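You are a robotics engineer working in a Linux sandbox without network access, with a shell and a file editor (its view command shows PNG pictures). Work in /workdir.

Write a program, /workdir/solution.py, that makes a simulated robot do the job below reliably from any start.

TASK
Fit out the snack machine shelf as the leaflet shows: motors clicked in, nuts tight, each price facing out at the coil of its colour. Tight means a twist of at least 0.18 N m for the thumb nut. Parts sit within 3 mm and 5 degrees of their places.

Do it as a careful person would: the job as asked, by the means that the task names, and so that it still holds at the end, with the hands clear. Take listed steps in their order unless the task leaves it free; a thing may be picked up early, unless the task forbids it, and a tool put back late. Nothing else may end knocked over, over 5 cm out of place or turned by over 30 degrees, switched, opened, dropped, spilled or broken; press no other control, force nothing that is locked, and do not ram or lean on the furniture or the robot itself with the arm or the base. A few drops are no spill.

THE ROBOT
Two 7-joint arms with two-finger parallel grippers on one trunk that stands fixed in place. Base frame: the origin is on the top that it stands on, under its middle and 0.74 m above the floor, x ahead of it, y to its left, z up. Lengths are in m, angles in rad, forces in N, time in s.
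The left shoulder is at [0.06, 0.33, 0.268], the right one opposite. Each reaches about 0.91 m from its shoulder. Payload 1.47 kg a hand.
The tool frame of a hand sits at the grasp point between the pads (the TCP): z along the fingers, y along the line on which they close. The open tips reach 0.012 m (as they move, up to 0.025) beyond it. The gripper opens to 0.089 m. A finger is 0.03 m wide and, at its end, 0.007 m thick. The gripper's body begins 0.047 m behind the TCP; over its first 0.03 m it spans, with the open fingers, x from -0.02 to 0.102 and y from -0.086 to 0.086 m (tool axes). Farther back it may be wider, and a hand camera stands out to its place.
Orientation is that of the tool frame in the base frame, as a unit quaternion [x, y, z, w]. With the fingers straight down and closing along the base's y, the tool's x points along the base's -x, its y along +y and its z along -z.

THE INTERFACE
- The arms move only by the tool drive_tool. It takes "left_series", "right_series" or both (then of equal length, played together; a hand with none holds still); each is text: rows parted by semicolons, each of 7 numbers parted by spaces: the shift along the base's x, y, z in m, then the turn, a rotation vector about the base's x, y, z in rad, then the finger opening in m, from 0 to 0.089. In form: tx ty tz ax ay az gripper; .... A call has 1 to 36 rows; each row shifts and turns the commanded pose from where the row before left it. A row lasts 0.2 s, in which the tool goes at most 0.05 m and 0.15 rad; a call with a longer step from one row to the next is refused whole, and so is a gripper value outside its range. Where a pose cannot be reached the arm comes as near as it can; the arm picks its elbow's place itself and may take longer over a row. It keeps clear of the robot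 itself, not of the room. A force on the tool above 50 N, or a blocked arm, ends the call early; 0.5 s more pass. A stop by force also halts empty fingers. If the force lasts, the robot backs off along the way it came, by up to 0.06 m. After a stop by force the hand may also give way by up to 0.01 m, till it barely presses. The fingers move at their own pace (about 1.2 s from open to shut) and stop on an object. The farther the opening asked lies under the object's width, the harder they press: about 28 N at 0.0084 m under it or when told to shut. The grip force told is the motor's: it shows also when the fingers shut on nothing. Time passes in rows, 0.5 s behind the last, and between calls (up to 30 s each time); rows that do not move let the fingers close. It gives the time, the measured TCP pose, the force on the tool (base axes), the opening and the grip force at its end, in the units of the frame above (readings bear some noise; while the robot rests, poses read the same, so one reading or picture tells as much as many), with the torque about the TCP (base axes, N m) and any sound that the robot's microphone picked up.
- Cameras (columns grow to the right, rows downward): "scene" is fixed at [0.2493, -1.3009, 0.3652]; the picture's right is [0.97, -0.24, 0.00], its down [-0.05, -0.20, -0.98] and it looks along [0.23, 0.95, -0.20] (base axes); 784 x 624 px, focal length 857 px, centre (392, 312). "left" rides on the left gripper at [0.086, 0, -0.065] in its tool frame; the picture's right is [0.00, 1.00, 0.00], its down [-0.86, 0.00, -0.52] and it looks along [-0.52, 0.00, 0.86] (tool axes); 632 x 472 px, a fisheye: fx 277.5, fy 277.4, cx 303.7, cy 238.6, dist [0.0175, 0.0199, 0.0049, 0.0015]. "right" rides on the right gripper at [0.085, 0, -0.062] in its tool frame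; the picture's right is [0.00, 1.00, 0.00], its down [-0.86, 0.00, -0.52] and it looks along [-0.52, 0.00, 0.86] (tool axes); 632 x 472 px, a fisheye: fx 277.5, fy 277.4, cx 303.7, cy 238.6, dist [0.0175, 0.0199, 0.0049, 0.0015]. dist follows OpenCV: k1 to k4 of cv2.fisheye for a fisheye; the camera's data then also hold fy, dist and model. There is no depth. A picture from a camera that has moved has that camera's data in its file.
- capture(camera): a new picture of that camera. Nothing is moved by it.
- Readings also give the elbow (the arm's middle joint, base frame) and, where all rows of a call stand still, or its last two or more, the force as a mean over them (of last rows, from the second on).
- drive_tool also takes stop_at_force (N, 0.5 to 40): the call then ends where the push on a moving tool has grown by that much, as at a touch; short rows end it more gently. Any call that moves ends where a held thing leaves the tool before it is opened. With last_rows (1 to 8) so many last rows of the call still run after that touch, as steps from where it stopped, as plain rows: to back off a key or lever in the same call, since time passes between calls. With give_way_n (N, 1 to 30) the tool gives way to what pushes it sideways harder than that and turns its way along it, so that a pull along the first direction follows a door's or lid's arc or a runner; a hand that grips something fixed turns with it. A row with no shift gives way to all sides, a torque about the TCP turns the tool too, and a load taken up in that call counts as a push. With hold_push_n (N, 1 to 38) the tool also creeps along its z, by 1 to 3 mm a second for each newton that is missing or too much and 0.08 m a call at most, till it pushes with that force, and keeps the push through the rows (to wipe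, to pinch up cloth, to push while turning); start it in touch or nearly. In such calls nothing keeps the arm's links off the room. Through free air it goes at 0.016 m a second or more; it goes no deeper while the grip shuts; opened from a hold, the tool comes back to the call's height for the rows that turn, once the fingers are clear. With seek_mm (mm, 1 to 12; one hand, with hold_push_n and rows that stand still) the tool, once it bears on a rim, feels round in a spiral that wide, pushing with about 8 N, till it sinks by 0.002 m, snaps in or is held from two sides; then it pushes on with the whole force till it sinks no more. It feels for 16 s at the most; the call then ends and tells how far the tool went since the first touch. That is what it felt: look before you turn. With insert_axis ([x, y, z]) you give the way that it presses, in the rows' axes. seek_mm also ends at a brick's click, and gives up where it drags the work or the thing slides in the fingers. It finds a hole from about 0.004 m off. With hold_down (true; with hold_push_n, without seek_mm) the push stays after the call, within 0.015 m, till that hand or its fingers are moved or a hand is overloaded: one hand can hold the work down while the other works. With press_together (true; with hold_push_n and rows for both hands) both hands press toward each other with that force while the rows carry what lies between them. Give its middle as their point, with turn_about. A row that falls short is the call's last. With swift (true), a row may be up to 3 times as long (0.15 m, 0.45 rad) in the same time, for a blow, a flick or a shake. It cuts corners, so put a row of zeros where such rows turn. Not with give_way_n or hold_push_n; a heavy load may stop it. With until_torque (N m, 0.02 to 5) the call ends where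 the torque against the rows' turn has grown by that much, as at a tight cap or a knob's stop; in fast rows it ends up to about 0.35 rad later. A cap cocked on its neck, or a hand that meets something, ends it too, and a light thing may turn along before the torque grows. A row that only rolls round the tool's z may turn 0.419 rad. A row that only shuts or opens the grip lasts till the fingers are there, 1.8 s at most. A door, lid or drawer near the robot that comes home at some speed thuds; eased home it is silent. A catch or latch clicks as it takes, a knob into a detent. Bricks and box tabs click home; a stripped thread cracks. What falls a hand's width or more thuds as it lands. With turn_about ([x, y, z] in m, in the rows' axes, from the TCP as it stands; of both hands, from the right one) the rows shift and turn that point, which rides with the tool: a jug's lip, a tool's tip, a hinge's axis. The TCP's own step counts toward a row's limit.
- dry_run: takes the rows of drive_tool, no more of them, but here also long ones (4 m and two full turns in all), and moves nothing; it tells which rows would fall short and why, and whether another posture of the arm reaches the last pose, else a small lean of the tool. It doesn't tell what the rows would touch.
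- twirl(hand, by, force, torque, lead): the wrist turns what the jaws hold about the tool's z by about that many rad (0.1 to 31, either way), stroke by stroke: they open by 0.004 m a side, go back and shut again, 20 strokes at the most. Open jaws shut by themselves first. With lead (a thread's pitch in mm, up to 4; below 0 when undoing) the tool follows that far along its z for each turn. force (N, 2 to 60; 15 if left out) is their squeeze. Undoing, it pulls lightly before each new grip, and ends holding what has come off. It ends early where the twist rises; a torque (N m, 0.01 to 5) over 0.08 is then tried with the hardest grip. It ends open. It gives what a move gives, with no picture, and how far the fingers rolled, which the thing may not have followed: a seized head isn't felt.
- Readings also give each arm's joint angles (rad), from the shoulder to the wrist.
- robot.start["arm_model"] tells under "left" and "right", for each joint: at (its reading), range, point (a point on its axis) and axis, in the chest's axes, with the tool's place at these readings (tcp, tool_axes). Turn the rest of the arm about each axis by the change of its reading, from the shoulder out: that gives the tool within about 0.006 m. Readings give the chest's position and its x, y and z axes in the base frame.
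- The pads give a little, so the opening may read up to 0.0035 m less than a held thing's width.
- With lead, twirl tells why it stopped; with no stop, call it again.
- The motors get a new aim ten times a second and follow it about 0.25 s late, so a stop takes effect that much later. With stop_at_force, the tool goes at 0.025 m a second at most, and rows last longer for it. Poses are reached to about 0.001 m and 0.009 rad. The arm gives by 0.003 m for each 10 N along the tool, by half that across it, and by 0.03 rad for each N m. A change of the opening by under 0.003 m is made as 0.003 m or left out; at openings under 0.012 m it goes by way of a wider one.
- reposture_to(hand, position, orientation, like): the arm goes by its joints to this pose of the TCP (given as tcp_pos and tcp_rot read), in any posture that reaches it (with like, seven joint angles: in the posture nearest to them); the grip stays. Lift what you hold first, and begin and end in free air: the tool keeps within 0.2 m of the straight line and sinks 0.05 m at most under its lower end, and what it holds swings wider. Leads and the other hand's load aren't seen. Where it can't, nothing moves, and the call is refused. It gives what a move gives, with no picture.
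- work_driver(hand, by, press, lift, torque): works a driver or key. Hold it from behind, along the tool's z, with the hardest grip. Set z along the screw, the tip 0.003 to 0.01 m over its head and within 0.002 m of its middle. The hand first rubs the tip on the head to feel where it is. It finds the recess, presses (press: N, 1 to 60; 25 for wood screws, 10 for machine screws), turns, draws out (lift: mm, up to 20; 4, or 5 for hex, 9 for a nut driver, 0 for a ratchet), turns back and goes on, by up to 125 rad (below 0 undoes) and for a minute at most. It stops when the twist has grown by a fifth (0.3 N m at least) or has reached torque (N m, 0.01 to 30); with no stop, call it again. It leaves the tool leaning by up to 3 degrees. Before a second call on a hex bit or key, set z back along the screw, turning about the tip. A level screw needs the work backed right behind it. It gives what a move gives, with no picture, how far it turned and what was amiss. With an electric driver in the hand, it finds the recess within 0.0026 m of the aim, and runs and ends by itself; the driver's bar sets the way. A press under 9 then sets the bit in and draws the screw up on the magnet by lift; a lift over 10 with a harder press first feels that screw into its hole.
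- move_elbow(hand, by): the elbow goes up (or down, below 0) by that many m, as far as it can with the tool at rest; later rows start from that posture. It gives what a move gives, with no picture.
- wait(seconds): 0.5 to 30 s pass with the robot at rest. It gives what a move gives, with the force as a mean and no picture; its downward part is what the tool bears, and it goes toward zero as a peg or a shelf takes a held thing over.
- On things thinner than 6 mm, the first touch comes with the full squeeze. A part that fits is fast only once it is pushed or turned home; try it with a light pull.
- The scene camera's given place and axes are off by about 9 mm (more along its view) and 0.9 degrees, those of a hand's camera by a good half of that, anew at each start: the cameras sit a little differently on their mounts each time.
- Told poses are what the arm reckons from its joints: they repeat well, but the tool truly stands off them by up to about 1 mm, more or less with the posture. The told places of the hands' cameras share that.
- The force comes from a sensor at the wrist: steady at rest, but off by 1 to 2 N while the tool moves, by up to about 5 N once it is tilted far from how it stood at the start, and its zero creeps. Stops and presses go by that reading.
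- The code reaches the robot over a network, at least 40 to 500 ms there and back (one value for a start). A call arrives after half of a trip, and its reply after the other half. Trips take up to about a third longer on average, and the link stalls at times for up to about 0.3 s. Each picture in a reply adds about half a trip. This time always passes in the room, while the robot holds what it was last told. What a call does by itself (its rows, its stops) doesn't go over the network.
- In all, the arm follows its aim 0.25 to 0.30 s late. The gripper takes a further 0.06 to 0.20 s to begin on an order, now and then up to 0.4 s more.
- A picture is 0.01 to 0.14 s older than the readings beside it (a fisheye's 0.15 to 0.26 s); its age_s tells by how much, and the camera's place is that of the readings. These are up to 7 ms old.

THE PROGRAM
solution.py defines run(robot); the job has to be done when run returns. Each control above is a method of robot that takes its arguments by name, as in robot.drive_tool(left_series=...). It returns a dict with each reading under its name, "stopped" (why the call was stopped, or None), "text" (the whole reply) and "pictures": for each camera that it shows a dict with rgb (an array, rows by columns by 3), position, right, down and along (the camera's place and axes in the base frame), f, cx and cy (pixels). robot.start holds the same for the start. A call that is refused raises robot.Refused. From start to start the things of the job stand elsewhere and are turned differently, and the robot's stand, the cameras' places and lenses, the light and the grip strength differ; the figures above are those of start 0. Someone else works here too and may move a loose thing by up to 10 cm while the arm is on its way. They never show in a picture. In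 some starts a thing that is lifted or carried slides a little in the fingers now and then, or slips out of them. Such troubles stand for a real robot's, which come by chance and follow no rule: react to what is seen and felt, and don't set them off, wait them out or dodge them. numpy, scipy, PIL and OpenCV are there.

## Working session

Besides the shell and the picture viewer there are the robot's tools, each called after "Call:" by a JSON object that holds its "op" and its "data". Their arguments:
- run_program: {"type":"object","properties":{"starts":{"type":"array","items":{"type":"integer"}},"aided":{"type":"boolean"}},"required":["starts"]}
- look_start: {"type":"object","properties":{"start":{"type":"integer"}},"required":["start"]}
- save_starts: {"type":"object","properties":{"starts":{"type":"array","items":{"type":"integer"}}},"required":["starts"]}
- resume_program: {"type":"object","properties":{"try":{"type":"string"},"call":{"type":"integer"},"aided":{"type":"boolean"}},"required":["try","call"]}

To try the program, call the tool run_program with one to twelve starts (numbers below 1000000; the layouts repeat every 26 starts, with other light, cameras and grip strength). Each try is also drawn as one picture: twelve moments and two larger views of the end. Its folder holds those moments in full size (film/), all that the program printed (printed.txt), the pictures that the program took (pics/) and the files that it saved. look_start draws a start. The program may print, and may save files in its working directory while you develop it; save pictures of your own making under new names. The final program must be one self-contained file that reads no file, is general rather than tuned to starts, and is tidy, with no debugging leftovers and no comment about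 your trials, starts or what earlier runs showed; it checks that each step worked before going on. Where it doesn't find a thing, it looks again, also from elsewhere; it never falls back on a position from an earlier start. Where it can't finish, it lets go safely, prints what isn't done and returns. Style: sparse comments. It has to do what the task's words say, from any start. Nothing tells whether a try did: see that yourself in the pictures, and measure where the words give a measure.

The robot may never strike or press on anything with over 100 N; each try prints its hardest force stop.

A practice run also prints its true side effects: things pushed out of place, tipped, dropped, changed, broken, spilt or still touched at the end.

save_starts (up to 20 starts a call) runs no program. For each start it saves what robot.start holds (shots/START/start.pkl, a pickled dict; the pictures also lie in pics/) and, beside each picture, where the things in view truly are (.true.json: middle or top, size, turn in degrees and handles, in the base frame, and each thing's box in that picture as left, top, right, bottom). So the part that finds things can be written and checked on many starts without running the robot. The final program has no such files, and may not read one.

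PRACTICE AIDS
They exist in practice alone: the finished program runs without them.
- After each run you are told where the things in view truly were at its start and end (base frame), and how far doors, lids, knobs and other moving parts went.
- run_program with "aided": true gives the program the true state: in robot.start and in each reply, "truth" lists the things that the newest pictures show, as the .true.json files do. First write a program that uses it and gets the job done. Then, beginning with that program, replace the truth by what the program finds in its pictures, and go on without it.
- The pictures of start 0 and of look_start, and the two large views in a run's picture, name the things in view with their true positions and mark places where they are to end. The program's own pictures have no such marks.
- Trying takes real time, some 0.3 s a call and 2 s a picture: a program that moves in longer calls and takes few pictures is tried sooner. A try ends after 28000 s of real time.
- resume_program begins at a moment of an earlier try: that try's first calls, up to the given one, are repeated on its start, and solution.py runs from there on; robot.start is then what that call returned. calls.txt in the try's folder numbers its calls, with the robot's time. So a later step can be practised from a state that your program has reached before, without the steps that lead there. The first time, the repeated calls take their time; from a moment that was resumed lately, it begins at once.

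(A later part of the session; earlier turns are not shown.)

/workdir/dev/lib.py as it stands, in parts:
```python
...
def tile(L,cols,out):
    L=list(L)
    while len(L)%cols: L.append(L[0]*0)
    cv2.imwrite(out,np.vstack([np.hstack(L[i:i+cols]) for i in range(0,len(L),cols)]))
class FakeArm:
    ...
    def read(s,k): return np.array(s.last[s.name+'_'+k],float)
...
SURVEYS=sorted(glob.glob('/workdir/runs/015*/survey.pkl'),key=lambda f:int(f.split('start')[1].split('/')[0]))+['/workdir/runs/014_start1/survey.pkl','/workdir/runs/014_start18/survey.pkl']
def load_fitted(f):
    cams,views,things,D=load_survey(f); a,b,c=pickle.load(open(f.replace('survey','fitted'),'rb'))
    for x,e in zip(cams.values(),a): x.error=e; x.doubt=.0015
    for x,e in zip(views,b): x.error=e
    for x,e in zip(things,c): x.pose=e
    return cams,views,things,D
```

```bash
cd /workdir && cat src/f_view.py dev/lib.py dev/v1.py dev/s1.py dev/build.sh
```

```text
# ---------------------------------------------------------------- cameras

MOUNT = frame(Rotation.from_matrix([[0, -0.856, -0.517], [1, 0, 0], [0, -0.517, 0.856]]).as_matrix(), (0.08635, 0, -0.0652))
UNSEEN = 255


class Camera:
    """A fisheye on a hand. Its place on the mount is corrected from its own pictures."""

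    def __init__(self, picture):
        self.focal = np.array([picture['f'], picture['fy']], np.float32)
        self.centre = np.array([picture['cx'], picture['cy']], np.float32)
        self.bend = np.array(picture['dist'], np.float32)
        self.size = np.array(picture['rgb'].shape[1::-1])
        self.error, self.doubt, self.masks = np.zeros(6), 0.012, {}
        grid = (np.dstack(np.meshgrid(*(np.arange(0.5, n, 2) for n in self.size))) - self.centre) / self.focal
        self.grid_shape, grid = grid.shape[:2], grid.reshape(-1, 2)
        angles = np.linspace(0, 1.6, 400)
        angle = np.interp(norm(grid), self.spread(angles), angles)
        self.rays = np.c_[unit(grid) * np.sin(angle)[:, None], np.cos(angle)].astype(np.float32)
        self.rim = norm(grid) > 1.1

    @property
    def mount(self):
        return MOUNT @ twist(self.error)

    def spread(self, angle):
        s, k = angle * angle, self.bend
        return angle * (1 + s * (k[0] + s * (k[1] + s * (k[2] + s * k[3]))))

    def project(self, P):
        r = np.maximum(np.hypot(P[..., 0], P[..., 1]), 1e-9)
        return P[..., :2] * (self.spread(np.minimum(np.arctan2(r, P[..., 2]), 1.7)) / r)[..., None] * self.focal + self.centre

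    def cells(self, pixels):
        """The half-size grid cell of each pixel; those outside fall on the rim."""
        column, row = (pixels[..., 0] * 0.5).astype(np.int32), (pixels[..., 1] * 0.5).astype(np.int32)
        rows, columns = self.grid_shape
        return np.where((column > 1) & (column < columns - 2) & (row > 1) & (row < rows - 2), row * columns + column, 0)

    def cast(self, solids, T, grown=0.0):
        """Depth and colour, over the half-size grid, of solids that stand at T in the camera's frame."""
        depth, colour = np.full(len(self.rays), np.inf, np.float32), np.zeros(len(self.rays), np.uint8)
        grid = np.arange(len(self.rays)).reshape(self.grid_shape)
        for s in solids:
            pixels = self.project(carry(T, s.outline)) / 2
            pad = 2 + grown * 1800
            low, high = np.maximum(pixels.min(0) - pad, 0).astype(int), np.maximum(pixels.max(0) + pad, 0).astype(int)
            cells = grid[low[1]:high[1], low[0]:high[0]].ravel()
            normals = s.planes[:, :3] @ T[:3, :3].T
            slope = normals.astype(np.float32) @ self.rays[cells].T
            slope[np.abs(slope) < 1e-9] = 1e-9
            cut = (normals @ T[:3, 3] - s.planes[:, 3] + grown).astype(np.float32)[:, None] / slope
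            enter, leave = np.where(slope < 0, cut, 0).max(0), np.where(slope > 0, cut, np.inf).min(0)
            hit = (enter < leave) & (enter < depth[cells])
            depth[cells[hit]], colour[cells[hit]] = enter[hit], s.colour
        cells = np.flatnonzero(depth < np.inf).astype(np.int32)
        return cells, depth[cells], colour[cells]

    def hand(self, opening):
        key = round(opening / MM), self.doubt
        if key not in self.masks:
            boxes = hand_boxes(opening) / MM
            boxes[8, 0, 1] = 27
            self.masks[key] = self.cast([box(*b, BLACK) for b in boxes[:9]], inv(self.mount), self.doubt)[:2]
        return self.masks[key]


class View:
    def __init__(self, camera, picture, arm):
        self.camera, self.arm, self.opening = camera, arm, float(arm.read('opening'))
        told = frame(Rotation.from_matrix(np.c_[picture['right'], picture['down'], picture['along']]).as_matrix(),
                     picture['position']) @ inv(MOUNT)
        self.told = arm.pose @ twist(untwist(inv(arm.pose) @ told) * (0.3, 0.3, 0.3, 0.7, 0.7, 0.7))
        self.error, self.layers, self.bins = np.zeros(6), {}, None
        self.image = cv2.GaussianBlur(picture['rgb'], (0, 0), 0.6)

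    @property
    def tool(self):
        return self.told @ twist(self.error)

    @property
    def pose(self):
        return self.tool @ self.camera.mount

    def seen(self, thing):
        """A thing's pose in the camera's frame."""
        if thing.arm is None:
            return inv(self.pose) @ thing.pose
        return inv(self.camera.mount) @ thing.pose if thing.arm is self.arm else inv(self.pose) @ thing.arm.pose @ thing.pose

    def scenery(self, things, hand=True):
        """Depth and colour of what is known to be in the picture, the hand included."""
        camera = self.camera
        depth, colour = np.full(len(camera.rays), 9.0, np.float32), np.full(len(camera.rays), WOOD, np.uint8)
        for thing in things:
            T = self.seen(thing)
            if thing not in self.layers or np.abs(self.layers[thing][0] - T).max() > 0.0015:
                self.layers[thing] = T, camera.cast(thing.kind.shape.solids, T)
            cells, depths, colours = self.layers[thing][1]
            front = depths < depth[cells]
            depth[cells[front]], colour[cells[front]] = depths[front], colours[front]
        if hand:
            cells, depths = camera.hand(self.opening)
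            front = depths < depth[cells]
            depth[cells[front]], colour[cells[front]] = depths[front], UNSEEN
        depth[camera.rim], colour[camera.rim] = 0, UNSEEN
        return depth, colour

    def edges_near(self, pixels, along, reach):
        """The offset across each edge to the best step in the picture, and how clear that step is."""
        across = np.c_[-along[:, 1], along[:, 0]]
        steps = np.arange(-reach - 1, reach + 1.01, 0.5)
        profile = 0
        for slide in (-1.2, 0, 1.2):
            grid = ((pixels + slide * along)[:, None] + steps[:, None] * across[:, None]).astype(np.float32)
            profile = profile + cv2.remap(self.image, grid, None, cv2.INTER_CUBIC).astype(np.float32) / 3
        slope, steps = norm(profile[:, 2:] - profile[:, :-2]), steps[1:-1]
        peak = (slope[:, 1:-1] >= slope[:, 2:]) & (slope[:, 1:-1] > slope[:, :-2])
        merit = np.where(peak, np.sqrt(slope[:, 1:-1]) * np.exp(-0.5 * (steps[1:-1] / (0.8 * reach)) ** 2), 0)
        best, rows = merit.argmax(1) + 1, np.arange(len(pixels))
        a, b, c = slope[rows, best - 1], slope[rows, best], slope[rows, best + 1]
        clear = np.clip((b - 4) / 14, 0, 1) * peak.any(1)
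        return across, np.where(clear > 0, steps[best] + 0.25 * (a - c) / np.minimum(a - 2 * b + c, -1e-6), 0), clear


# ---------------------------------------------------------------- fitting shapes to edges

LYING = np.array([0.02, 0.02, 1e-5, 1e-4, 1e-4, 0.3])
FREE = np.array([0.02, 0.02, 0.02, 0.3, 0.3, 0.3])
WOBBLE = np.array([2e-4, 2e-4, 2e-4, 7e-4, 7e-4, 7e-4])
MOUNTING = np.array([0.01, 0.01, 0.015, 0.015, 0.015, 0.015])


def outline(view, shape, T, depth):
    """Visible edge points of a shape at T in the camera's frame: points, tangents and which lie on its outline."""
    eye = inv(T)[:3, 3]
    facing = (np.einsum('nkd,nd->nk', shape.sides, unit(eye - shape.points)) > 0.02).sum(1)
    pick = np.where(shape.sharp, facing > 0, facing == 1)
    points, tangents, outer = shape.points[pick], shape.tangents[pick], facing[pick] == 1
    if len(shape.wire):
        runs = unit(np.gradient(shape.wire, axis=0))
        aside = np.cross(runs, unit(eye - shape.wire))
        pick = norm(aside) > 0.5
        points = np.vstack([points] + [shape.wire[pick] + s * shape.wire_radius * unit(aside[pick]) for s in (1, -1)])
        tangents, outer = np.vstack([tangents, runs[pick], runs[pick]]), np.r_[outer, np.ones(2 * pick.sum(), bool)]
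    P = carry(T, points)
    pick = np.flatnonzero(norm(P) < depth[view.camera.cells(view.camera.project(P))] + 0.004)
    pick = pick[~shape.hides(eye, points[pick])]
    return points[pick], tangents[pick], outer[pick]


def depth_behind(view, things, hand=True):
    depth = view.scenery(things, hand)[0].reshape(view.camera.grid_shape)
    return cv2.erode(depth, np.ones((3, 3), np.uint8)).ravel()


class Sighting:
    """A thing's edges in one view."""

    def __init__(self, thing, view, others, hand=True):
        self.thing, self.view = thing, view
        self.depth = depth_behind(view, [t for t in others if t is not thing], hand)
        self.chosen, self.slack = None, 0.02 if thing.kind is SHELF else 0.004

    def measure(self, reach):
        T, camera = self.view.seen(self.thing), self.view.camera
        if self.chosen is None or np.abs(self.chosen[0] - T)[:3].max() > self.slack:
            self.chosen = T, outline(self.view, self.thing.kind.shape, T, self.depth)
        self.points, tangents, self.outer = self.chosen[1]
        if not len(self.points):
            return False
        self.P = carry(T, self.points)
        pixels = camera.project(self.P)
        run = (camera.project(self.P + 1e-4 * tangents @ T[:3, :3].T) - pixels) / 1e-4
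        across, self.offset, self.clear = self.view.edges_near(pixels, unit(run), reach)
        self.length = norm(run) * self.thing.kind.shape.step
        self.pull = np.stack([((camera.project(self.P + 1e-5 * e) - pixels) * across).sum(1) / 1e-5 for e in (X, Y, Z)], 1)
        return True

    def support(self):
        """Edge length in pixels that the picture bears out, and the length there is."""
        if not self.measure(1.5):
            return 0.0, 0.0
        length = self.length * np.where(self.outer, 1.0, 0.4)
        return (length * np.minimum(2 * self.clear, 1) * np.exp(-(self.offset / 0.9) ** 2)).sum(), length.sum()


def fit(sightings, freedom, reaches, views=(), cameras=()):
    """Moves the things in freedom, each within its spread, and the given views and cameras until the edges meet."""
    keys = [*freedom, *views, *cameras]
    blocks = {key: slice(6 * i, 6 * i + 6) for i, key in enumerate(keys)}
    prior = np.concatenate([*freedom.values()] + [WOBBLE] * len(views) + [MOUNTING] * len(cameras)) ** -2.0
    state = np.concatenate([np.zeros(6 * len(freedom))] + [gear.error for gear in keys[len(freedom):]])
    for reach in reaches:
        terms = []
        for s in sightings:
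            if not s.measure(reach):
                continue
            view, thing, parts = s.view, s.thing, {}
            if thing in freedom:
                pull = s.pull @ (view.seen(thing) @ inv(thing.pose))[:3, :3]
                parts[thing] = np.c_[pull, np.cross(carry(thing.pose, s.points) - thing.middle, pull)]
            if view in views and thing.arm is not view.arm:
                pull = s.pull @ view.camera.mount[:3, :3].T
                parts[view] = -np.c_[pull, np.cross(carry(view.camera.mount, s.P), pull)]
            if view.camera in cameras:
                parts[view.camera] = -np.c_[s.pull, np.cross(s.P, s.pull)]
            if parts:
                terms.append((np.r_[tuple(blocks[k] for k in parts)], np.hstack(list(parts.values())),
                              s.offset, s.clear * np.minimum(s.length / 3, 1)))
        step = np.zeros(len(state))
        for k in range(5):
            normal, target = np.diag(prior), -prior * state
            for columns, J, offset, weight in terms:
                weighted = J.T * weight / (1 + ((offset - J @ step[columns]) / max(0.5, 0.7 * reach * 0.7 ** k)) ** 2) ** 2
                normal[np.ix_(columns, columns)] += weighted @ J
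                target[columns] += weighted @ offset
            step = np.linalg.solve(normal, target)
        state += step
        for t in freedom:
            t.pose = shift(*t.middle) @ twist(step[blocks[t]]) @ shift(*-t.middle) @ t.pose
        for gear in keys[len(freedom):]:
            gear.error = state[blocks[gear]].copy()


def finger_sighting(view):
    fingers = Thing(Kind('fingers', BLACK, finger_shape(view.opening)), np.eye(4))
    fingers.arm = view.arm
    sighting = Sighting(fingers, view, [], hand=False)
    points, tangents, outer = outline(view, fingers.kind.shape, inv(MOUNT), sighting.depth)
    keep = outer & (points[:, 2] > tip(view.opening) - 0.026)
    sighting.chosen, sighting.slack = (np.eye(4), (points[keep], tangents[keep], outer[keep])), np.inf
    return sighting


def centre_on_fingers(camera, views):
    """Finds the camera's shift on its mount from the dark outline of the fingers."""
    span = np.arange(-10, 11) * 0.002
    shifts = np.array(list(itertools.product(span, span, 1.5 * span)), np.float32)
    merit = np.zeros(len(shifts))
    for view in views:
        sighting = finger_sighting(view)
        points, tangents, _ = sighting.chosen[1]
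        outward = unit(np.cross(tangents, MOUNT[:3, 3] - points)) * 0.8 * MM
        outward[sighting.thing.kind.shape.hides(MOUNT[:3, 3], 2 * (points + outward / 4) - MOUNT[:3, 3])] *= -1
        light = cv2.GaussianBlur(np.log(view.image.mean(2, dtype=np.float32) + 12), (0, 0), 1.2)
        outside, inside = (cv2.remap(light, camera.project(carry(inv(MOUNT), points + s * outward).astype(np.float32)
                                                           - shifts[:, None]), None, cv2.INTER_LINEAR) for s in (1, -1))
        merit += np.clip(outside - inside, -0.3, 0.8).sum(1)
    camera.error, camera.doubt = np.r_[shifts[merit.argmax()], 0, 0, 0], 0.003
import glob,pickle,sys,time,json,os
for f in sorted(glob.glob('/workdir/src/[a-y]_*.py')): exec(compile(open(f).read(),f,'exec'))
np.set_printoptions(suppress=True,precision=3,linewidth=200)
def tile(L,cols,out):
    L=list(L)
    while len(L)%cols: L.append(L[0]*0)
    cv2.imwrite(out,np.vstack([np.hstack(L[i:i+cols]) for i in range(0,len(L),cols)]))
class FakeArm:
    def __init__(s,name): s.name=name; s.load=None
    def set(s,last): s.last=last; s.pose=frame(Rotation.from_quat(last[s.name+'_tcp_rot']).as_matrix(),last[s.name+'_tcp_pos']); return s
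    def read(s,k): return np.array(s.last[s.name+'_'+k],float)
CN={v:k for k,v in NAMES.items()}
def true_thing(t):
    n=t['name']; T=planar(*t['centre'][:2],np.radians(t['yaw'])); z=t['foot_top_z'][0]
    if 'shelf' in n: return Thing(SHELF,T)
    if n=='leaflet': return Thing(LEAFLET,T)
    if 'rack' in n: return Thing(RACK,T)
    if 'holder' in n: return Thing(HOLDER,T)
    if 'divider' in n: return Thing(DIVIDER,T@shift(0,0,z))
    if 'tag' in n: return Thing(TAGS[CN[n.split()[0]]],T@shift(0,0,z))
    if 'snack coil' in n: return Thing(COILS[CN[n.split()[0]]],T@shift(0,.069,max(z,0)))
    if 'cover' in n: return Thing(COVER,T@shift(0,0,z))
    if 'nut' in n: return Thing(NUT,T@shift(0,0,z))
    if 'motor' in n: return Thing(MOTOR,T@shift(0,.0075,z) if t['tilt']<45 else T@shift(0,.0285,.027)@turn(X,np.pi/2))
def load_survey(f):
    D=pickle.load(open(f,'rb')); arms={h:FakeArm(h) for h in('left','right')}; cams={}; views=[]
    for x in D['shots']:
        h=x['hand']
        if h not in cams: cams[h]=Camera(x['pic'])
        v=View(cams[h],x['pic'],arms[h].set(x['last'])); v.name=h[0]+x['name']; views.append(v)
    things=[]
    for t in D['truth']:
        a=true_thing(t)
        if not any(b.kind is a.kind and norm(b.middle-a.middle)<.01 for b in things): things.append(a)
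    return cams,views,things,D
def overlay(v,things,zoom=1,size=None,centre=None,gam=.8,others=None,label=''):
    size=size or(632,472); c=np.array((304,238) if centre is None else v.camera.project(carry(inv(v.pose),centre)) if len(centre)==3 else centre)
    M=np.array([[-zoom,0,size[0]/2+zoom*c[0]],[0,-zoom,size[1]/2+zoom*c[1]]],float)
    im=cv2.warpAffine(v.image[...,::-1],M,size,flags=cv2.INTER_CUBIC); im=(255*(im/255.)**gam).astype('u1')
    for t in things:
        T=v.seen(t); p=outline(v,t.kind.shape,T,depth_behind(v,[o for o in(others or things) if o is not t and o.kind.name!='fingers'],t.kind.name!='fingers'))[0]
        for u in v.camera.project(carry(T,p))@M[:,:2].T+M[:,2]: cv2.circle(im,(int(u[0]*16),int(u[1]*16)),9 if zoom<2 else 12,(255,0,255),-1,cv2.LINE_AA,4)
    cv2.putText(im,getattr(v,'name','')+' '+label,(4,16),0,.5,(255,255,0),2)
    return im
SURVEYS=sorted(glob.glob('/workdir/runs/015*/survey.pkl'),key=lambda f:int(f.split('start')[1].split('/')[0]))+['/workdir/runs/014_start1/survey.pkl','/workdir/runs/014_start18/survey.pkl']
def load_fitted(f):
    cams,views,things,D=load_survey(f); a,b,c=pickle.load(open(f.replace('survey','fitted'),'rb'))
    for x,e in zip(cams.values(),a): x.error=e; x.doubt=.0015
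    for x,e in zip(views,b): x.error=e
    for x,e in zip(things,c): x.pose=e
    return cams,views,things,D
exec(open('/workdir/dev/lib.py').read())
res={}
for f in SURVEYS:
    cams,views,things,D=load_survey(f); t0=time.time()
    shelf=[t for t in things if t.kind is SHELF][0]; C=list(cams.values())
    for c in C: centre_on_fingers(c,[v for v in views if v.camera is c and v.name[1]=='s'])
    e0={h:c.error.copy() for h,c in cams.items()}
    S=[Sighting(shelf,v,things) for v in views]; F=[finger_sighting(v) for v in views]
    fit([s for s in S+F if s.view.name[1]=='s'],{shelf:LYING},[6,5,4,3,2],[],C);e1={h:c.error.copy() for h,c in cams.items()}
    fit(S+F,{shelf:LYING},[4,3,2,1.5,1.5],views,C)
    for c in C: c.doubt=.0015
    print(f[-19:-11],'%.1fs'%(time.time()-t0),*[((c.error*1000).round(1),((c.error-e0[h])*1000).round(1)[:3],((c.error-e1[h])*1000).round(1)) for h,c in cams.items()][0],'sup %.2f'%np.min([a/max(b,1) for a,b in (s.support() for s in S)]), 'fing %.2f'%np.mean([a/max(b,1) for a,b in (s.support() for s in F)]))
    for t in things:
        if t is shelf: continue
        St=[Sighting(t,v,things) for v in views]; T0=t.pose.copy(); fit(St,{t:LYING*[.1,.1,1,1,1,.1]},[3,2,1.5]); su=np.array([s.support() for s in St]).sum(0)
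        res.setdefault(t.kind.name.split()[-1],[]).append(np.r_[untwist(inv(T0)@t.pose)*1000,su[0]/max(su[1],1)])
    pickle.dump(([c.error for c in cams.values()],[v.error for v in views],[t.pose for t in things]),open(f.replace('survey','fitted'),'wb'))
    res.setdefault('wob',[]).extend([v.error*1000 for v in views])
for k,a in res.items(): print(k,np.median(a,0).round(2),np.std(a,0).round(2))

import pickle,time as _t
MOUNT=frame(Rotation.from_matrix(np.array([[0,1,0],[-.856,0,-.517],[-.517,0,.856]]).T).as_matrix(),(.08635,0,-.0652))
SURVEY={'right':[(.36,-.56,-38,.089,.2),(.55,-.52,-15,.06,.5),(.53,-.24,10,.03,.5),(.37,-.12,35,.089,.2)],
 'left':[(.42,-.02,-45,.089,.5),(.16,-.05,-75,.089,.1),(.39,.12,-30,.03,.1)]}
def run(robot):
    t0=_t.time(); state=dict(robot.start); arms={h:Arm(robot,state,h) for h in('left','right')}; shots=[]; truth={}; log=[]
    things=[Thing(COLUMN,shift(.06,y)) for y in(.33,-.33)]+[Thing(MAST,np.eye(4))]; floor=[.27]
    def around(a):
        o=[b for b in arms.values() if b is not a][0]
        return Surroundings(np.vstack([carry(t.pose,t.kind.shape.cloud) for t in things if not(t.kind is COLUMN and t.pose[1,3]*a.chain.shoulder[1]>0)]+[o.cloud()]),floor[0],np.zeros((0,3)))
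    def shot(a,name):
        a.call('wait',seconds=.5); d=robot.capture(camera=a.name)
        shots.append(dict(name=name,hand=a.name,pic=d['pictures'][a.name],truth=d.get('truth'),last={k:v for k,v in state.items() if k not in('pictures','arm_model')}))
        for t in d['truth']: truth[t['name'],tuple(t['centre'])]=t
    def go(a,G,jaw=None):
        q,c=a.postures([G]); a.travel(around(a),G,q[0],jaw); log.append((a.name,state['time'],G,q[0],a.joints,a.pose))
    for a in arms.values():
        if a.aim[2,3]<.32: a.glide(moved(a.aim,(0,0,.32-a.aim[2,3])))
    pose=lambda x,y,yaw,o,l:hanging((x,y,.32),np.radians(yaw),l)
    R,L=arms['right'],arms['left']
    try:
        go(R,pose(*SURVEY['right'][0]),.089); shot(R,'s0')
        for i,p in enumerate(SURVEY['left']): go(L,pose(*p),p[3]); shot(L,'s%d'%i)
        go(L,hanging((.30,.19,.32),-.7,-.15))
        for i,p in enumerate(SURVEY['right'][1:]): go(R,pose(*p),p[3]); shot(R,'s%d'%(i+1))
        P=lambda n:[planar(*t['centre'][:2],np.radians(t['yaw'])) for t in truth.values() if t['name']==n][0]
        S=P('snack machine shelf'); things+=[Thing(SHELF,S),Thing(LEAFLET,P('leaflet'))]; floor[0]=.075
        go(R,pose(*SURVEY['right'][0]))
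        for a,park in((L,hanging((.30,.19,.32),-.7,-.15)),(R,None)):
            used=[]
            for k in range(3):
                A=around(a); cand=[]
                for yaw in np.arange(16)*np.pi/8:
                    for lean in(.05,.3):
                        T=hanging((0,0,0),yaw,lean); C=T@MOUNT@turn(X,.15)
                        cand.append((yaw,moved(T,S[:3,3]-C[:3,2]*.23-C[:3,3])))
                q,c=a.postures([T for _,T in cand])
                c=c+[(A.hand_gap(T,.089)<.02)*99+sum(4*np.exp(-(wrap(y-u)/1.)**2) for u in used) for y,T in cand]+.15*np.abs(q-a.joints).max(1)+99*(A.links_gap(a.links(q))<.02)
                i=c.argmin(); used.append(cand[i][0]); go(a,cand[i][1],(.089,.045,.012)[k]); shot(a,'c%d'%k)
            if a is L: go(a,park)
            else: print('real %.0f'%(_t.time()-t0))
    except Snag as e: print('SNAG',e)
    pickle.dump(dict(shots=shots,log=log,truth=list(truth.values()),start={k:v for k,v in robot.start.items()}),open('survey.pkl','wb'))
#!/bin/bash
cd /workdir; cat "$@" > solution.py; python3 -m py_compile solution.py
```

```bash
cd /workdir && cat dev/v2.py && cat shots/0/pics/000_scene.true.json | head -c 2500; ls shots/0 shots/0/pics runs runs/015_start5; python3 -c "
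import pickle
d=pickle.load(open('shots/0/start.pkl','rb')); print(d.keys())
"
```

```text
exec(open('/workdir/dev/lib.py').read())
rng=np.random.default_rng(0); data={}
for f in SURVEYS:
    cams,views,things,D=load_fitted(f); refs=[]
    things+=[Thing(COLUMN,shift(.06,y)) for y in(.33,-.33)]+[Thing(MAST,np.eye(4))]
    for v in views:
        depth,col=v.scenery(things); sh=v.camera.grid_shape
        im=cv2.resize(v.image,sh[::-1],interpolation=cv2.INTER_AREA).reshape(-1,3).astype(float)
        R=v.camera.rays@v.pose[:3,:3].T; hit=v.pose[:3,3]+R*(-v.pose[2,3]/np.minimum(R[:,2],-1e-3))[:,None]
        shelf=[t for t in things if t.kind is SHELF][0]; leaf=[t for t in things if t.kind is LEAFLET][0]; l=carry(inv(leaf.pose),hit)
        er=lambda m:cv2.erode(m.reshape(sh).astype('u1'),np.ones((3,3),'u1')).ravel()>0
        tab=er(depth==9)&(l[:,1]<0)&(l[:,1]>-.5)&(abs(l[:,0])<.5)
        ref=np.median(im[tab],0); refs.append(ref); v.ref=ref
        def add(k,m):
            i=np.flatnonzero(m)
            if len(i): data.setdefault(k,[]).append(np.c_[im[rng.choice(i,min(len(i),400),replace=False)],np.tile(ref,(min(len(i),400),1))])
        add('table',tab)
        for t in things[:-3]:
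            cells,dd,cc=v.layers[t][1]
            for c in np.unique(cc):
                m=np.zeros(len(depth),bool); m[cells[(cc==c)&(dd==depth[cells])]]=1
                add((t.kind.name,int(c)),er(m))
    if 'start1' in f: print(np.array(refs).astype(int).tolist())
data={k:np.vstack(v) for k,v in data.items()}; pickle.dump(data,open('dev/colours.pkl','wb'))
import matplotlib; matplotlib.use('Agg'); import matplotlib.pyplot as plt
fig,ax=plt.subplots(4,10,figsize=(20,8.5))
for i,(k,d) in enumerate(sorted(data.items(),key=lambda kv:str(kv[0]))[:20]):
    d=d[rng.choice(len(d),min(len(d),3000),replace=False)]; g=np.log(d[:,:3]+10)-np.log(d[:,3:]+10); fe=np.c_[g[:,0]-g[:,2],g[:,1]-(g[:,0]+g[:,2])/2,g.mean(1)]
    a=ax[i//10*2,i%10]; a.scatter(fe[:,0],fe[:,1],s=1,c=d[:,:3]/255); a.set_xlim(-1.6,1.6);a.set_ylim(-1,1); a.set_title(str(k),fontsize=9); a.grid(); a.set_facecolor('#ddf')
    a=ax[i//10*2+1,i%10]; a.scatter(fe[:,0],fe[:,2],s=1,c=d[:,:3]/255); a.set_xlim(-1.6,1.6);a.set_ylim(-2.8,.6); a.grid(); a.set_facecolor('#ddf')
plt.tight_layout(); plt.savefig('v/a.png',dpi=95)
{"time_s": 0.0, "things": [{"name": "snack machine shelf", "centre": [0.407, -0.161, 0.039], "size": [0.222, 0.252, 0.077], "yaw": -46.0, "tilt": 0, "foot_top_z": [0.0, 0.077], "box": [157, 324, 401, 435]}, {"name": "lane divider", "centre": [0.158, 0.264, 0.036], "size": [0.004, 0.181, 0.056], "yaw": -58.0, "tilt": 0, "foot_top_z": [0.008, 0.064], "box": [60, 295, 155, 341]}, {"name": "lane divider", "centre": [0.181, 0.227, 0.036], "size": [0.004, 0.181, 0.056], "yaw": -58.0, "tilt": 0, "foot_top_z": [0.008, 0.064], "box": [73, 298, 170, 345]}, {"name": "red snack coil", "centre": [0.222, 0.017, 0.028], "size": [0.057, 0.195, 0.057], "yaw": -45.0, "tilt": 0, "foot_top_z": [-0.001, 0.056], "box":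 [87, 325, 194, 386]}, {"name": "red price tag", "centre": [0.481, -0.397, 0.021], "size": [0.046, 0.005, 0.032], "yaw": -47.0, "tilt": 0, "foot_top_z": [0.005, 0.037], "box": [360, 416, 396, 443]}, {"name": "yellow snack coil", "centre": [0.158, 0.072, 0.028], "size": [0.057, 0.195, 0.057], "yaw": -42.0, "tilt": 0, "foot_top_z": [-0.001, 0.056], "box": [46, 320, 151, 379]}, {"name": "yellow price tag", "centre": [0.401, -0.472, 0.021], "size": [0.046, 0.005, 0.032], "yaw": -47.0, "tilt": 0, "foot_top_z": [0.005, 0.037], "box": [300, 445, 339, 476]}, {"name": "green snack coil", "centre": [0.3, -0.023, 0.028], "size": [0.057, 0.195, 0.057], "yaw": -46.0, "tilt": 0, "foot_top_z": [-0.001, 0.056], "box": [141, 328, 247, 390]}, {"name": "green price tag", "centre": [0.441, -0.435, 0.021], "size": [0.046, 0.005, 0.032], "yaw": -47.0, "tilt": 0, "foot_top_z": [0.005, 0.037], "box": [331, 430, 369, 459]}, {"name": "motor cover", "centre": [0.818, -0.274, 0.011], "size": [0.208, 0.048, 0.021], "yaw": 171.0, "tilt": 0, "foot_top_z": [0.0, 0.021], "box": [517, 379, 676, 404]}, {"name": "coil motor", "centre": [0.302, -0.483, 0.02], "size": [0.04, 0.039, 0.057], "yaw": 77.0, "tilt": 90, "foot_top_z": [0.0, 0.039], "box": [188, 453, 254, 504]}, {"name": "coil motor", "centre": [0.495, -0.295, 0.029], "size": [0.04, 0.039, 0.057], "yaw": -35.0, "tilt": 0, "foot_top_z": [0.0, 0.057], "box": [352, 372, 390, 422]}, {"name": "coil motor", "centre": [0.59, -0.254, 0.02], "size": [0.04, 0.039, 0.057], "yaw": 28.0, "tilt": 90, "foot_top_z": [0.0, 0.039], "box": [407, 370, 458, 410]}, {"name": "thumb nut", "centre": [0.594, -0.448, 0.008], "size": [0.026, 0.026, 0.016], "yaw": -162.0, "tilt": 0, "foot_top_z": [0.0, 0.016], "box": [476, 440, 500, 460]}, {"name": "thumb nut", "centre":runs:
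002_start1
004_start1
005_start2
006_start8
007_start20
008_start20
009_start20
010_start20
011_start20
012_start20
013_start20
014_start0
014_start1
014_start18
015_start0
015_start10
015_start11
015_start12
015_start2
015_start3
015_start4
015_start5
015_start6
015_start7
015_start8
015_start9

runs/015_start5:
calls.txt
film
film.png
fitted.pkl
pics
printed.txt
solution.py
survey.pkl

shots/0:
pics
start.pkl

shots/0/pics:
000_left.json
000_left.png
000_left.true.json
000_right.json
000_right.png
000_right.true.json
000_scene.json
000_scene.png
000_scene.true.json
dict_keys(['stopped', 'text', 'time', 'left_tcp_pos', 'left_tcp_rot', 'left_wrist_force', 'left_moment', 'left_opening', 'left_grip_force', 'left_joint angles', 'left_elbow', 'right_tcp_pos', 'right_tcp_rot', 'right_wrist_force', 'right_moment', 'right_opening', 'right_grip_force', 'right_joint angles', 'right_elbow', 'chest position', 'chest axes', 'pictures', 'arm_model'])
```

View /workdir/start0/pics/000_scene.png

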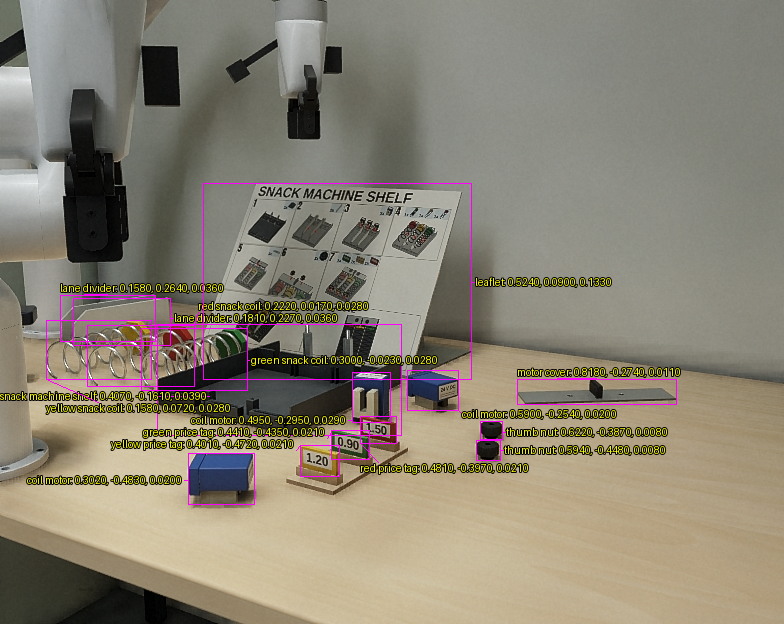

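```bash
cd /workdir && export OMP_NUM_THREADS=1 && cat > dev/v3.py <<'E'
exec(open('/workdir/dev/lib.py').read())
cams,views,things,D=load_fitted(SURVEYS[int(sys.argv[1])])
L=[]
for v in views[:9]:
    im=v.image[...,::-1].copy(); cv2.putText(im,v.name,(4,16),0,.5,(255,255,0),2); L.append(im)
tile(L,3,'v/a.png')
d=pickle.load(open('dev/colours.pkl','rb'))
for k,a in sorted(d.items(),key=lambda kv:str(kv[0])):
    g=np.log(a[:,:3]+10)-np.log(a[:,3:]+10); fe=np.c_[g[:,0]-g[:,2],g[:,1]-(g[:,0]+g[:,2])/2,g.mean(1)]
    print(k,len(a),*[np.percentile(fe[:,i],[3,25,50,75,97]).round(2) for i in range(3)])
print(np.unique(d['table'][:,3:].astype(int),axis=0)[::12].tolist())
E
python3 dev/v3.py 0
```

```text
('cover', 2) 2263 [-0.25 -0.2  -0.16 -0.12 -0.  ] [-0.06 -0.04 -0.03 -0.01  0.02] [-2.08 -1.89 -1.71 -1.39 -1.12]
('cover', 4) 36730 [-0.3  -0.24 -0.2  -0.16 -0.09] [-0.05 -0.02 -0.02 -0.01  0.  ] [-0.48 -0.36 -0.28 -0.15  0.15]
('divider', 3) 28057 [-0.16 -0.08 -0.05 -0.01  0.12] [-0.02 -0.02 -0.01 -0.    0.01] [-0.79 -0.43 -0.29 -0.17 -0.05]
('green coil', 9) 24757 [-0.3  -0.24 -0.11  0.03  0.15] [0.02 0.33 0.48 0.61 0.68] [-1.6  -1.14 -0.87 -0.67 -0.25]
('green price tag', 5) 64 [-0.08 -0.04 -0.02  0.02  0.11] [-0.02 -0.01  0.    0.01  0.03] [-0.66 -0.55 -0.42 -0.32 -0.17]
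('green price tag', 9) 1219 [-0.16  0.02  0.11  0.15  0.2 ] [0.2  0.33 0.41 0.47 0.54] [-1.3  -1.09 -0.95 -0.75 -0.52]
('holder', 0) 29955 [-0.05 -0.    0.04  0.11  0.36] [-0.02 -0.01 -0.    0.    0.03] [-0.86 -0.26 -0.1  -0.03  0.06]
('leaflet', 5) 69065 [-0.23 -0.19 -0.17 -0.14  0.01] [-0.04 -0.03 -0.02 -0.02  0.02] [-1.32 -0.27 -0.01  0.06  0.14]
('motor', 5) 7524 [-0.26 -0.21 -0.    0.09  0.31] [-0.04 -0.03  0.    0.02  0.04] [-1.14 -0.49 -0.26  0.05  0.2 ]
('motor', 6) 73670 [-1.18 -1.05 -0.83 -0.57 -0.24] [-0.16 -0.13 -0.12 -0.1  -0.08] [-1.34 -0.95 -0.66 -0.52 -0.26]
('rack', 0) 5276 [0.02 0.06 0.11 0.18 0.33] [-0.02 -0.01 -0.    0.01  0.02] [-1.08 -0.6  -0.38 -0.21 -0.11]
('red coil', 7) 10571 [0.09 0.73 0.9  0.99 1.13] [-0.48 -0.43 -0.38 -0.29 -0.06] [-1.41 -1.1  -0.9  -0.73 -0.29]
('red price tag', 5) 97 [-0.11 -0.06 -0.03  0.01  0.08] [-0.03 -0.03 -0.02 -0.01  0.  ] [-0.67 -0.51 -0.4  -0.25 -0.09]
('red price tag', 7) 968 [0.48 0.72 0.83 0.91 1.02] [-0.4  -0.35 -0.31 -0.25 -0.14] [-1.28 -1.03 -0.91 -0.76 -0.49]
('shelf', 1) 71877 [-0.33 -0.28 -0.26 -0.23 -0.01] [-0.05 -0.04 -0.03 -0.02  0.01] [-1.94 -1.23 -0.82 -0.57 -0.3 ]
('shelf', 4) 24534 [-0.35 -0.29 -0.25 -0.19 -0.05] [-0.05 -0.03 -0.02 -0.01  0.01] [-1.7  -1.31 -1.15 -0.46  0.06]
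('thumb nut', 2) 4386 [-0.26 -0.2  -0.16 -0.06  0.15] [-0.06 -0.04 -0.03 -0.02  0.01] [-1.86 -1.52 -1.3  -1.1  -0.67]
('yellow coil', 8) 4401 [0.16 0.85 1.04 1.15 1.33] [0.04 0.29 0.4  0.46 0.53] [-1.07 -0.73 -0.54 -0.37 -0.13]
('yellow price tag', 5) 28 [-0.1  -0.04  0.04  0.09  0.14] [-0.02 -0.01  0.01  0.02  0.02] [-0.46 -0.37 -0.26 -0.14 -0.  ]
('yellow price tag', 8) 1511 [0.58 0.9  1.05 1.15 1.3 ] [0.16 0.29 0.34 0.38 0.46] [-1.04 -0.81 -0.71 -0.57 -0.26]
table 72800 [-0.11 -0.04 -0.    0.04  0.17] [-0.02 -0.01 -0.    0.    0.02] [-0.49 -0.09 -0.    0.06  0.16]
[[163, 154, 128], [182, 165, 130], [189, 166, 133], [192, 177, 141], [197, 176, 137], [201, 176, 139], [203, 184, 152], [205, 188, 151], [208, 193, 159], [212, 180, 139], [213, 197, 163], [216, 197, 164], [222, 203, 166], [226, 205, 169], [231, 199, 156], [245, 225, 186]]
```

View /workdir/v/a.png

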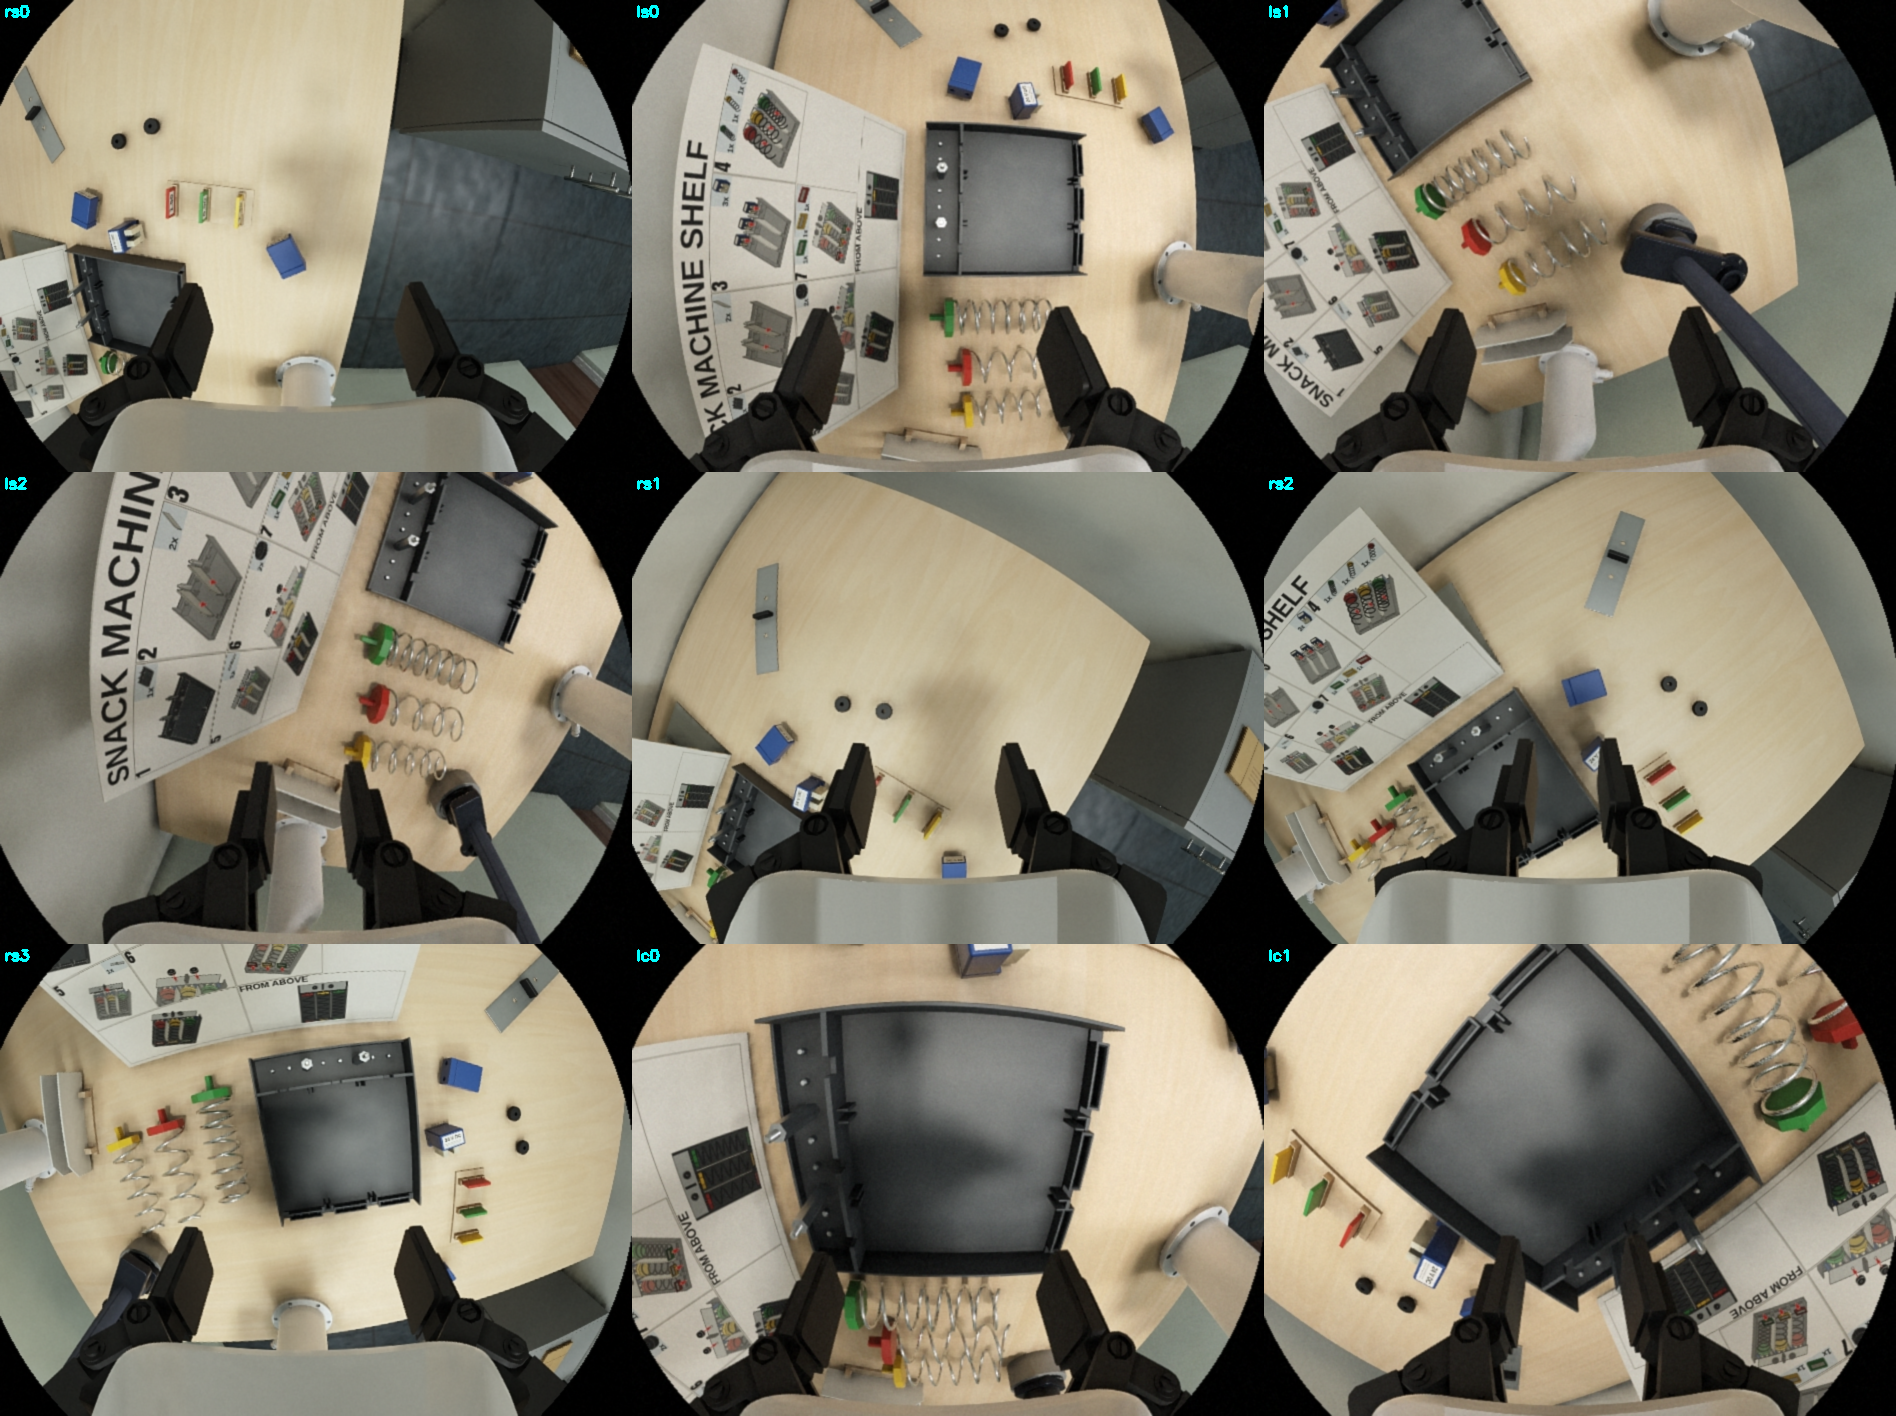

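```bash
cd /workdir && export OMP_NUM_THREADS=1 && cat > /tmp/q.py <<'E'
exec(open('/workdir/dev/lib.py').read())
d=pickle.load(open('dev/colours.pkl','rb'))
for k in ['table',('holder',0),('rack',0),('divider',3),('cover',4),('leaflet',5),('shelf',1),('motor',6),('motor',5)]:
    a=d[k]; g=np.log(a[:,:3]+10)-np.log(a[:,3:]+10); fe=np.c_[g[:,0]-g[:,2],g[:,1]-(g[:,0]+g[:,2])/2,g.mean(1)]
    print(k,' | '.join('%.1f: %.2f~%.2f %.3f~%.3f'%(lo+.1,np.median(fe[m,0]),1.48*np.median(abs(fe[m,0]-np.median(fe[m,0]))),np.median(fe[m,1]),1.48*np.median(abs(fe[m,1]-np.median(fe[m,1])))) for lo in np.arange(-1.6,.3,.2) for m in [(fe[:,2]>lo)&(fe[:,2]<lo+.2)] if m.mean()>.01))
J=json.load(open('shots/0/pics/000_scene.true.json'))
print([t for t in J['things'] if t['name'] in('leaflet',) or 'rack' in t['name'] or 'holder' in t['name']])
import collections
for s in range(26):
    T={}
    for c in('scene','left','right'):
        for t in json.load(open(f'shots/{s}/pics/000_{c}.true.json'))['things']: T[t['name'],tuple(t['centre'])]=t
    T=list(T.values())
    print(s,len(T),'tags',[t['yaw'] for t in T if 'price tag' in t['name'] and 'holder' not in t['name']],'holder',[t['yaw'] for t in T if 'holder' in t['name']],'div',[t['yaw'] for t in T if t['name']=='lane divider'],'rack',[t['yaw'] for t in T if 'rack' in t['name']],'mot',[t['tilt'] for t in T if t['name']=='coil motor'],'nut',[t['tilt'] for t in T if t['name']=='thumb nut'])
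E
python3 /tmp/q.py
```

```text
table -0.7: 0.20~0.09 0.025~0.021 | -0.5: 0.15~0.08 0.013~0.016 | -0.3: 0.09~0.05 0.008~0.012 | -0.1: 0.03~0.03 0.001~0.008 | 0.1: -0.04~0.04 -0.004~0.008
('holder', 0) -1.1: 0.37~0.06 0.013~0.017 | -0.9: 0.34~0.09 0.020~0.016 | -0.7: 0.30~0.07 0.021~0.015 | -0.5: 0.22~0.07 0.010~0.012 | -0.3: 0.12~0.05 0.001~0.009 | -0.1: 0.02~0.03 -0.005~0.006 | 0.1: -0.03~0.03 -0.004~0.007
('rack', 0) -1.3: 0.21~0.05 0.005~0.012 | -1.1: 0.24~0.06 0.003~0.016 | -0.9: 0.24~0.09 0.006~0.015 | -0.7: 0.19~0.06 0.008~0.014 | -0.5: 0.16~0.06 0.001~0.012 | -0.3: 0.08~0.03 -0.002~0.007 | -0.1: 0.05~0.02 -0.007~0.007
('divider', 3) -0.9: 0.00~0.10 0.002~0.012 | -0.7: -0.00~0.09 0.002~0.010 | -0.5: -0.04~0.07 -0.009~0.009 | -0.3: -0.04~0.05 -0.008~0.008 | -0.1: -0.06~0.03 -0.015~0.007
('cover', 4) -0.5: -0.16~0.05 -0.007~0.008 | -0.3: -0.18~0.04 -0.011~0.008 | -0.1: -0.24~0.03 -0.025~0.007 | 0.1: -0.28~0.02 -0.040~0.008
('leaflet', 5) -1.5: -0.18~0.05 -0.017~0.023 | -1.3: -0.17~0.04 -0.017~0.017 | -1.1: -0.15~0.06 -0.014~0.018 | -0.9: -0.11~0.07 -0.010~0.022 | -0.7: -0.11~0.06 -0.012~0.017 | -0.5: -0.13~0.05 -0.015~0.013 | -0.3: -0.14~0.04 -0.016~0.009 | -0.1: -0.15~0.03 -0.022~0.006 | 0.1: -0.18~0.02 -0.026~0.006
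('shelf', 1) -1.5: -0.24~0.05 -0.022~0.021 | -1.3: -0.22~0.06 -0.019~0.018 | -1.1: -0.24~0.05 -0.025~0.015 | -0.9: -0.26~0.04 -0.031~0.011 | -0.7: -0.26~0.03 -0.034~0.009 | -0.5: -0.27~0.03 -0.036~0.007 | -0.3: -0.27~0.03 -0.036~0.007
('motor', 6) -1.5: -0.49~0.15 -0.131~0.023 | -1.3: -0.50~0.12 -0.135~0.021 | -1.1: -0.53~0.13 -0.138~0.018 | -0.9: -0.57~0.24 -0.138~0.020 | -0.7: -1.07~0.12 -0.106~0.019 | -0.5: -0.98~0.15 -0.108~0.016 | -0.3: -0.74~0.13 -0.110~0.012
('motor', 5) -1.3: 0.28~0.08 0.030~0.014 | -1.1: 0.29~0.06 0.031~0.013 | -0.9: 0.11~0.11 0.025~0.021 | -0.7: 0.06~0.09 0.011~0.018 | -0.5: 0.09~0.04 0.013~0.013 | -0.3: 0.07~0.04 0.013~0.015 | -0.1: -0.11~0.14 -0.004~0.029 | 0.1: -0.23~0.03 -0.034~0.008 | 0.3: -0.26~0.02 -0.037~0.005
[{'name': 'leaflet', 'centre': [0.524, 0.09, 0.133], 'size': [0.42, 0.193, 0.265], 'yaw': -48.0, 'tilt': 0, 'foot_top_z': [0.0, 0.265], 'box': [203, 183, 471, 379]}]
0 16 tags [-47.0, -47.0, -47.0] holder [] div [-58.0, -58.0] rack [] mot [90, 0, 90] nut [0, 0]
1 16 tags [-93.0, -93.0, -93.0] holder [] div [-112.0, -112.0] rack [] mot [90, 90, 90] nut [0, 0]
2 16 tags [-113.0, -113.0, -113.0] holder [] div [-104.0, -104.0] rack [] mot [90, 0, 90] nut [0, 0]
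3 16 tags [-60.0, -60.0, -60.0] holder [] div [-64.0, -64.0] rack [] mot [90, 90, 90] nut [0, 0]
4 16 tags [-67.0, -67.0, -67.0] holder [] div [-68.0, -68.0] rack [] mot [90, 90, 90] nut [0, 0]
5 16 tags [-52.0, -52.0, -52.0] holder [] div [-45.0, -45.0] rack [] mot [90, 90, 0] nut [0, 0]
6 16 tags [-60.0, -60.0, -60.0] holder [] div [-49.0, -49.0] rack [] mot [90, 90, 90] nut [0, 0]
7 16 tags [-54.0, -54.0, -54.0] holder [] div [-46.0, -46.0] rack [] mot [90, 90, 0] nut [0, 0]
8 16 tags [-90.0, -90.0, -90.0] holder [] div [-116.0, -116.0] rack [-116.0] mot [90, 90, 0] nut [0, 0]
9 16 tags [-85.0, -85.0, -85.0] holder [] div [-74.0, -74.0] rack [-74.0] mot [90, 90, 90] nut [0, 0]
10 16 tags [-83.0, -83.0, -83.0] holder [] div [-117.0, -117.0] rack [] mot [90, 90, 90] nut [0, 0]
11 16 tags [-38.0, -38.0, -38.0] holder [] div [-40.0, -40.0] rack [] mot [90, 90, 90] nut [0, 0]
12 16 tags [-32.0, -32.0, -32.0] holder [-32.0] div [-40.0, -40.0] rack [] mot [90, 90, 90] nut [0, 0]
13 15 tags [-62.0, -62.0, -62.0] holder [-62.0] div [] rack [] mot [90, 90, 90] nut [0, 0]
14 16 tags [-36.0, -36.0, -36.0] holder [] div [-70.0, -70.0] rack [] mot [90, 90, 90] nut [0, 0]
15 16 tags [-92.0, -92.0, -92.0] holder [] div [-119.0, -119.0] rack [-119.0] mot [90, 90, 0] nut [0, 0]
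16 16 tags [-52.0, -52.0, -52.0] holder [-52.0] div [-44.0, -44.0] rack [] mot [90, 90, 90] nut [0, 0]
17 16 tags [-42.0, -42.0, -42.0] holder [] div [-65.0, -65.0] rack [] mot [90, 0, 90] nut [0, 0]
18 16 tags [-33.0, -33.0, -33.0] holder [] div [-23.0, -23.0] rack [] mot [90, 90, 0] nut [0, 0]
19 16 tags [-47.0, -47.0, -47.0] holder [] div [-42.0, -42.0] rack [] mot [90, 90, 0] nut [0, 0]
20 16 tags [-89.0, -89.0, -89.0] holder [] div [-96.0, -96.0] rack [] mot [90, 0, 90] nut [0, 0]
21 16 tags [-62.0, -62.0, -62.0] holder [-62.0] div [-47.0, -47.0] rack [] mot [90, 90, 90] nut [0, 0]
22 16 tags [-53.0, -53.0, -53.0] holder [] div [-42.0, -42.0] rack [] mot [90, 0, 90] nut [0, 0]
23 16 tags [-43.0, -43.0, -43.0] holder [] div [-28.0, -28.0] rack [] mot [90, 0, 90] nut [0, 0]
24 16 tags [-102.0, -102.0, -102.0] holder [] div [-70.0, -70.0] rack [-70.0] mot [90, 90, 90] nut [0, 0]
25 16 tags [-43.0, -43.0, -43.0] holder [] div [-42.0, -42.0] rack [] mot [90, 90, 0] nut [0, 0]
```

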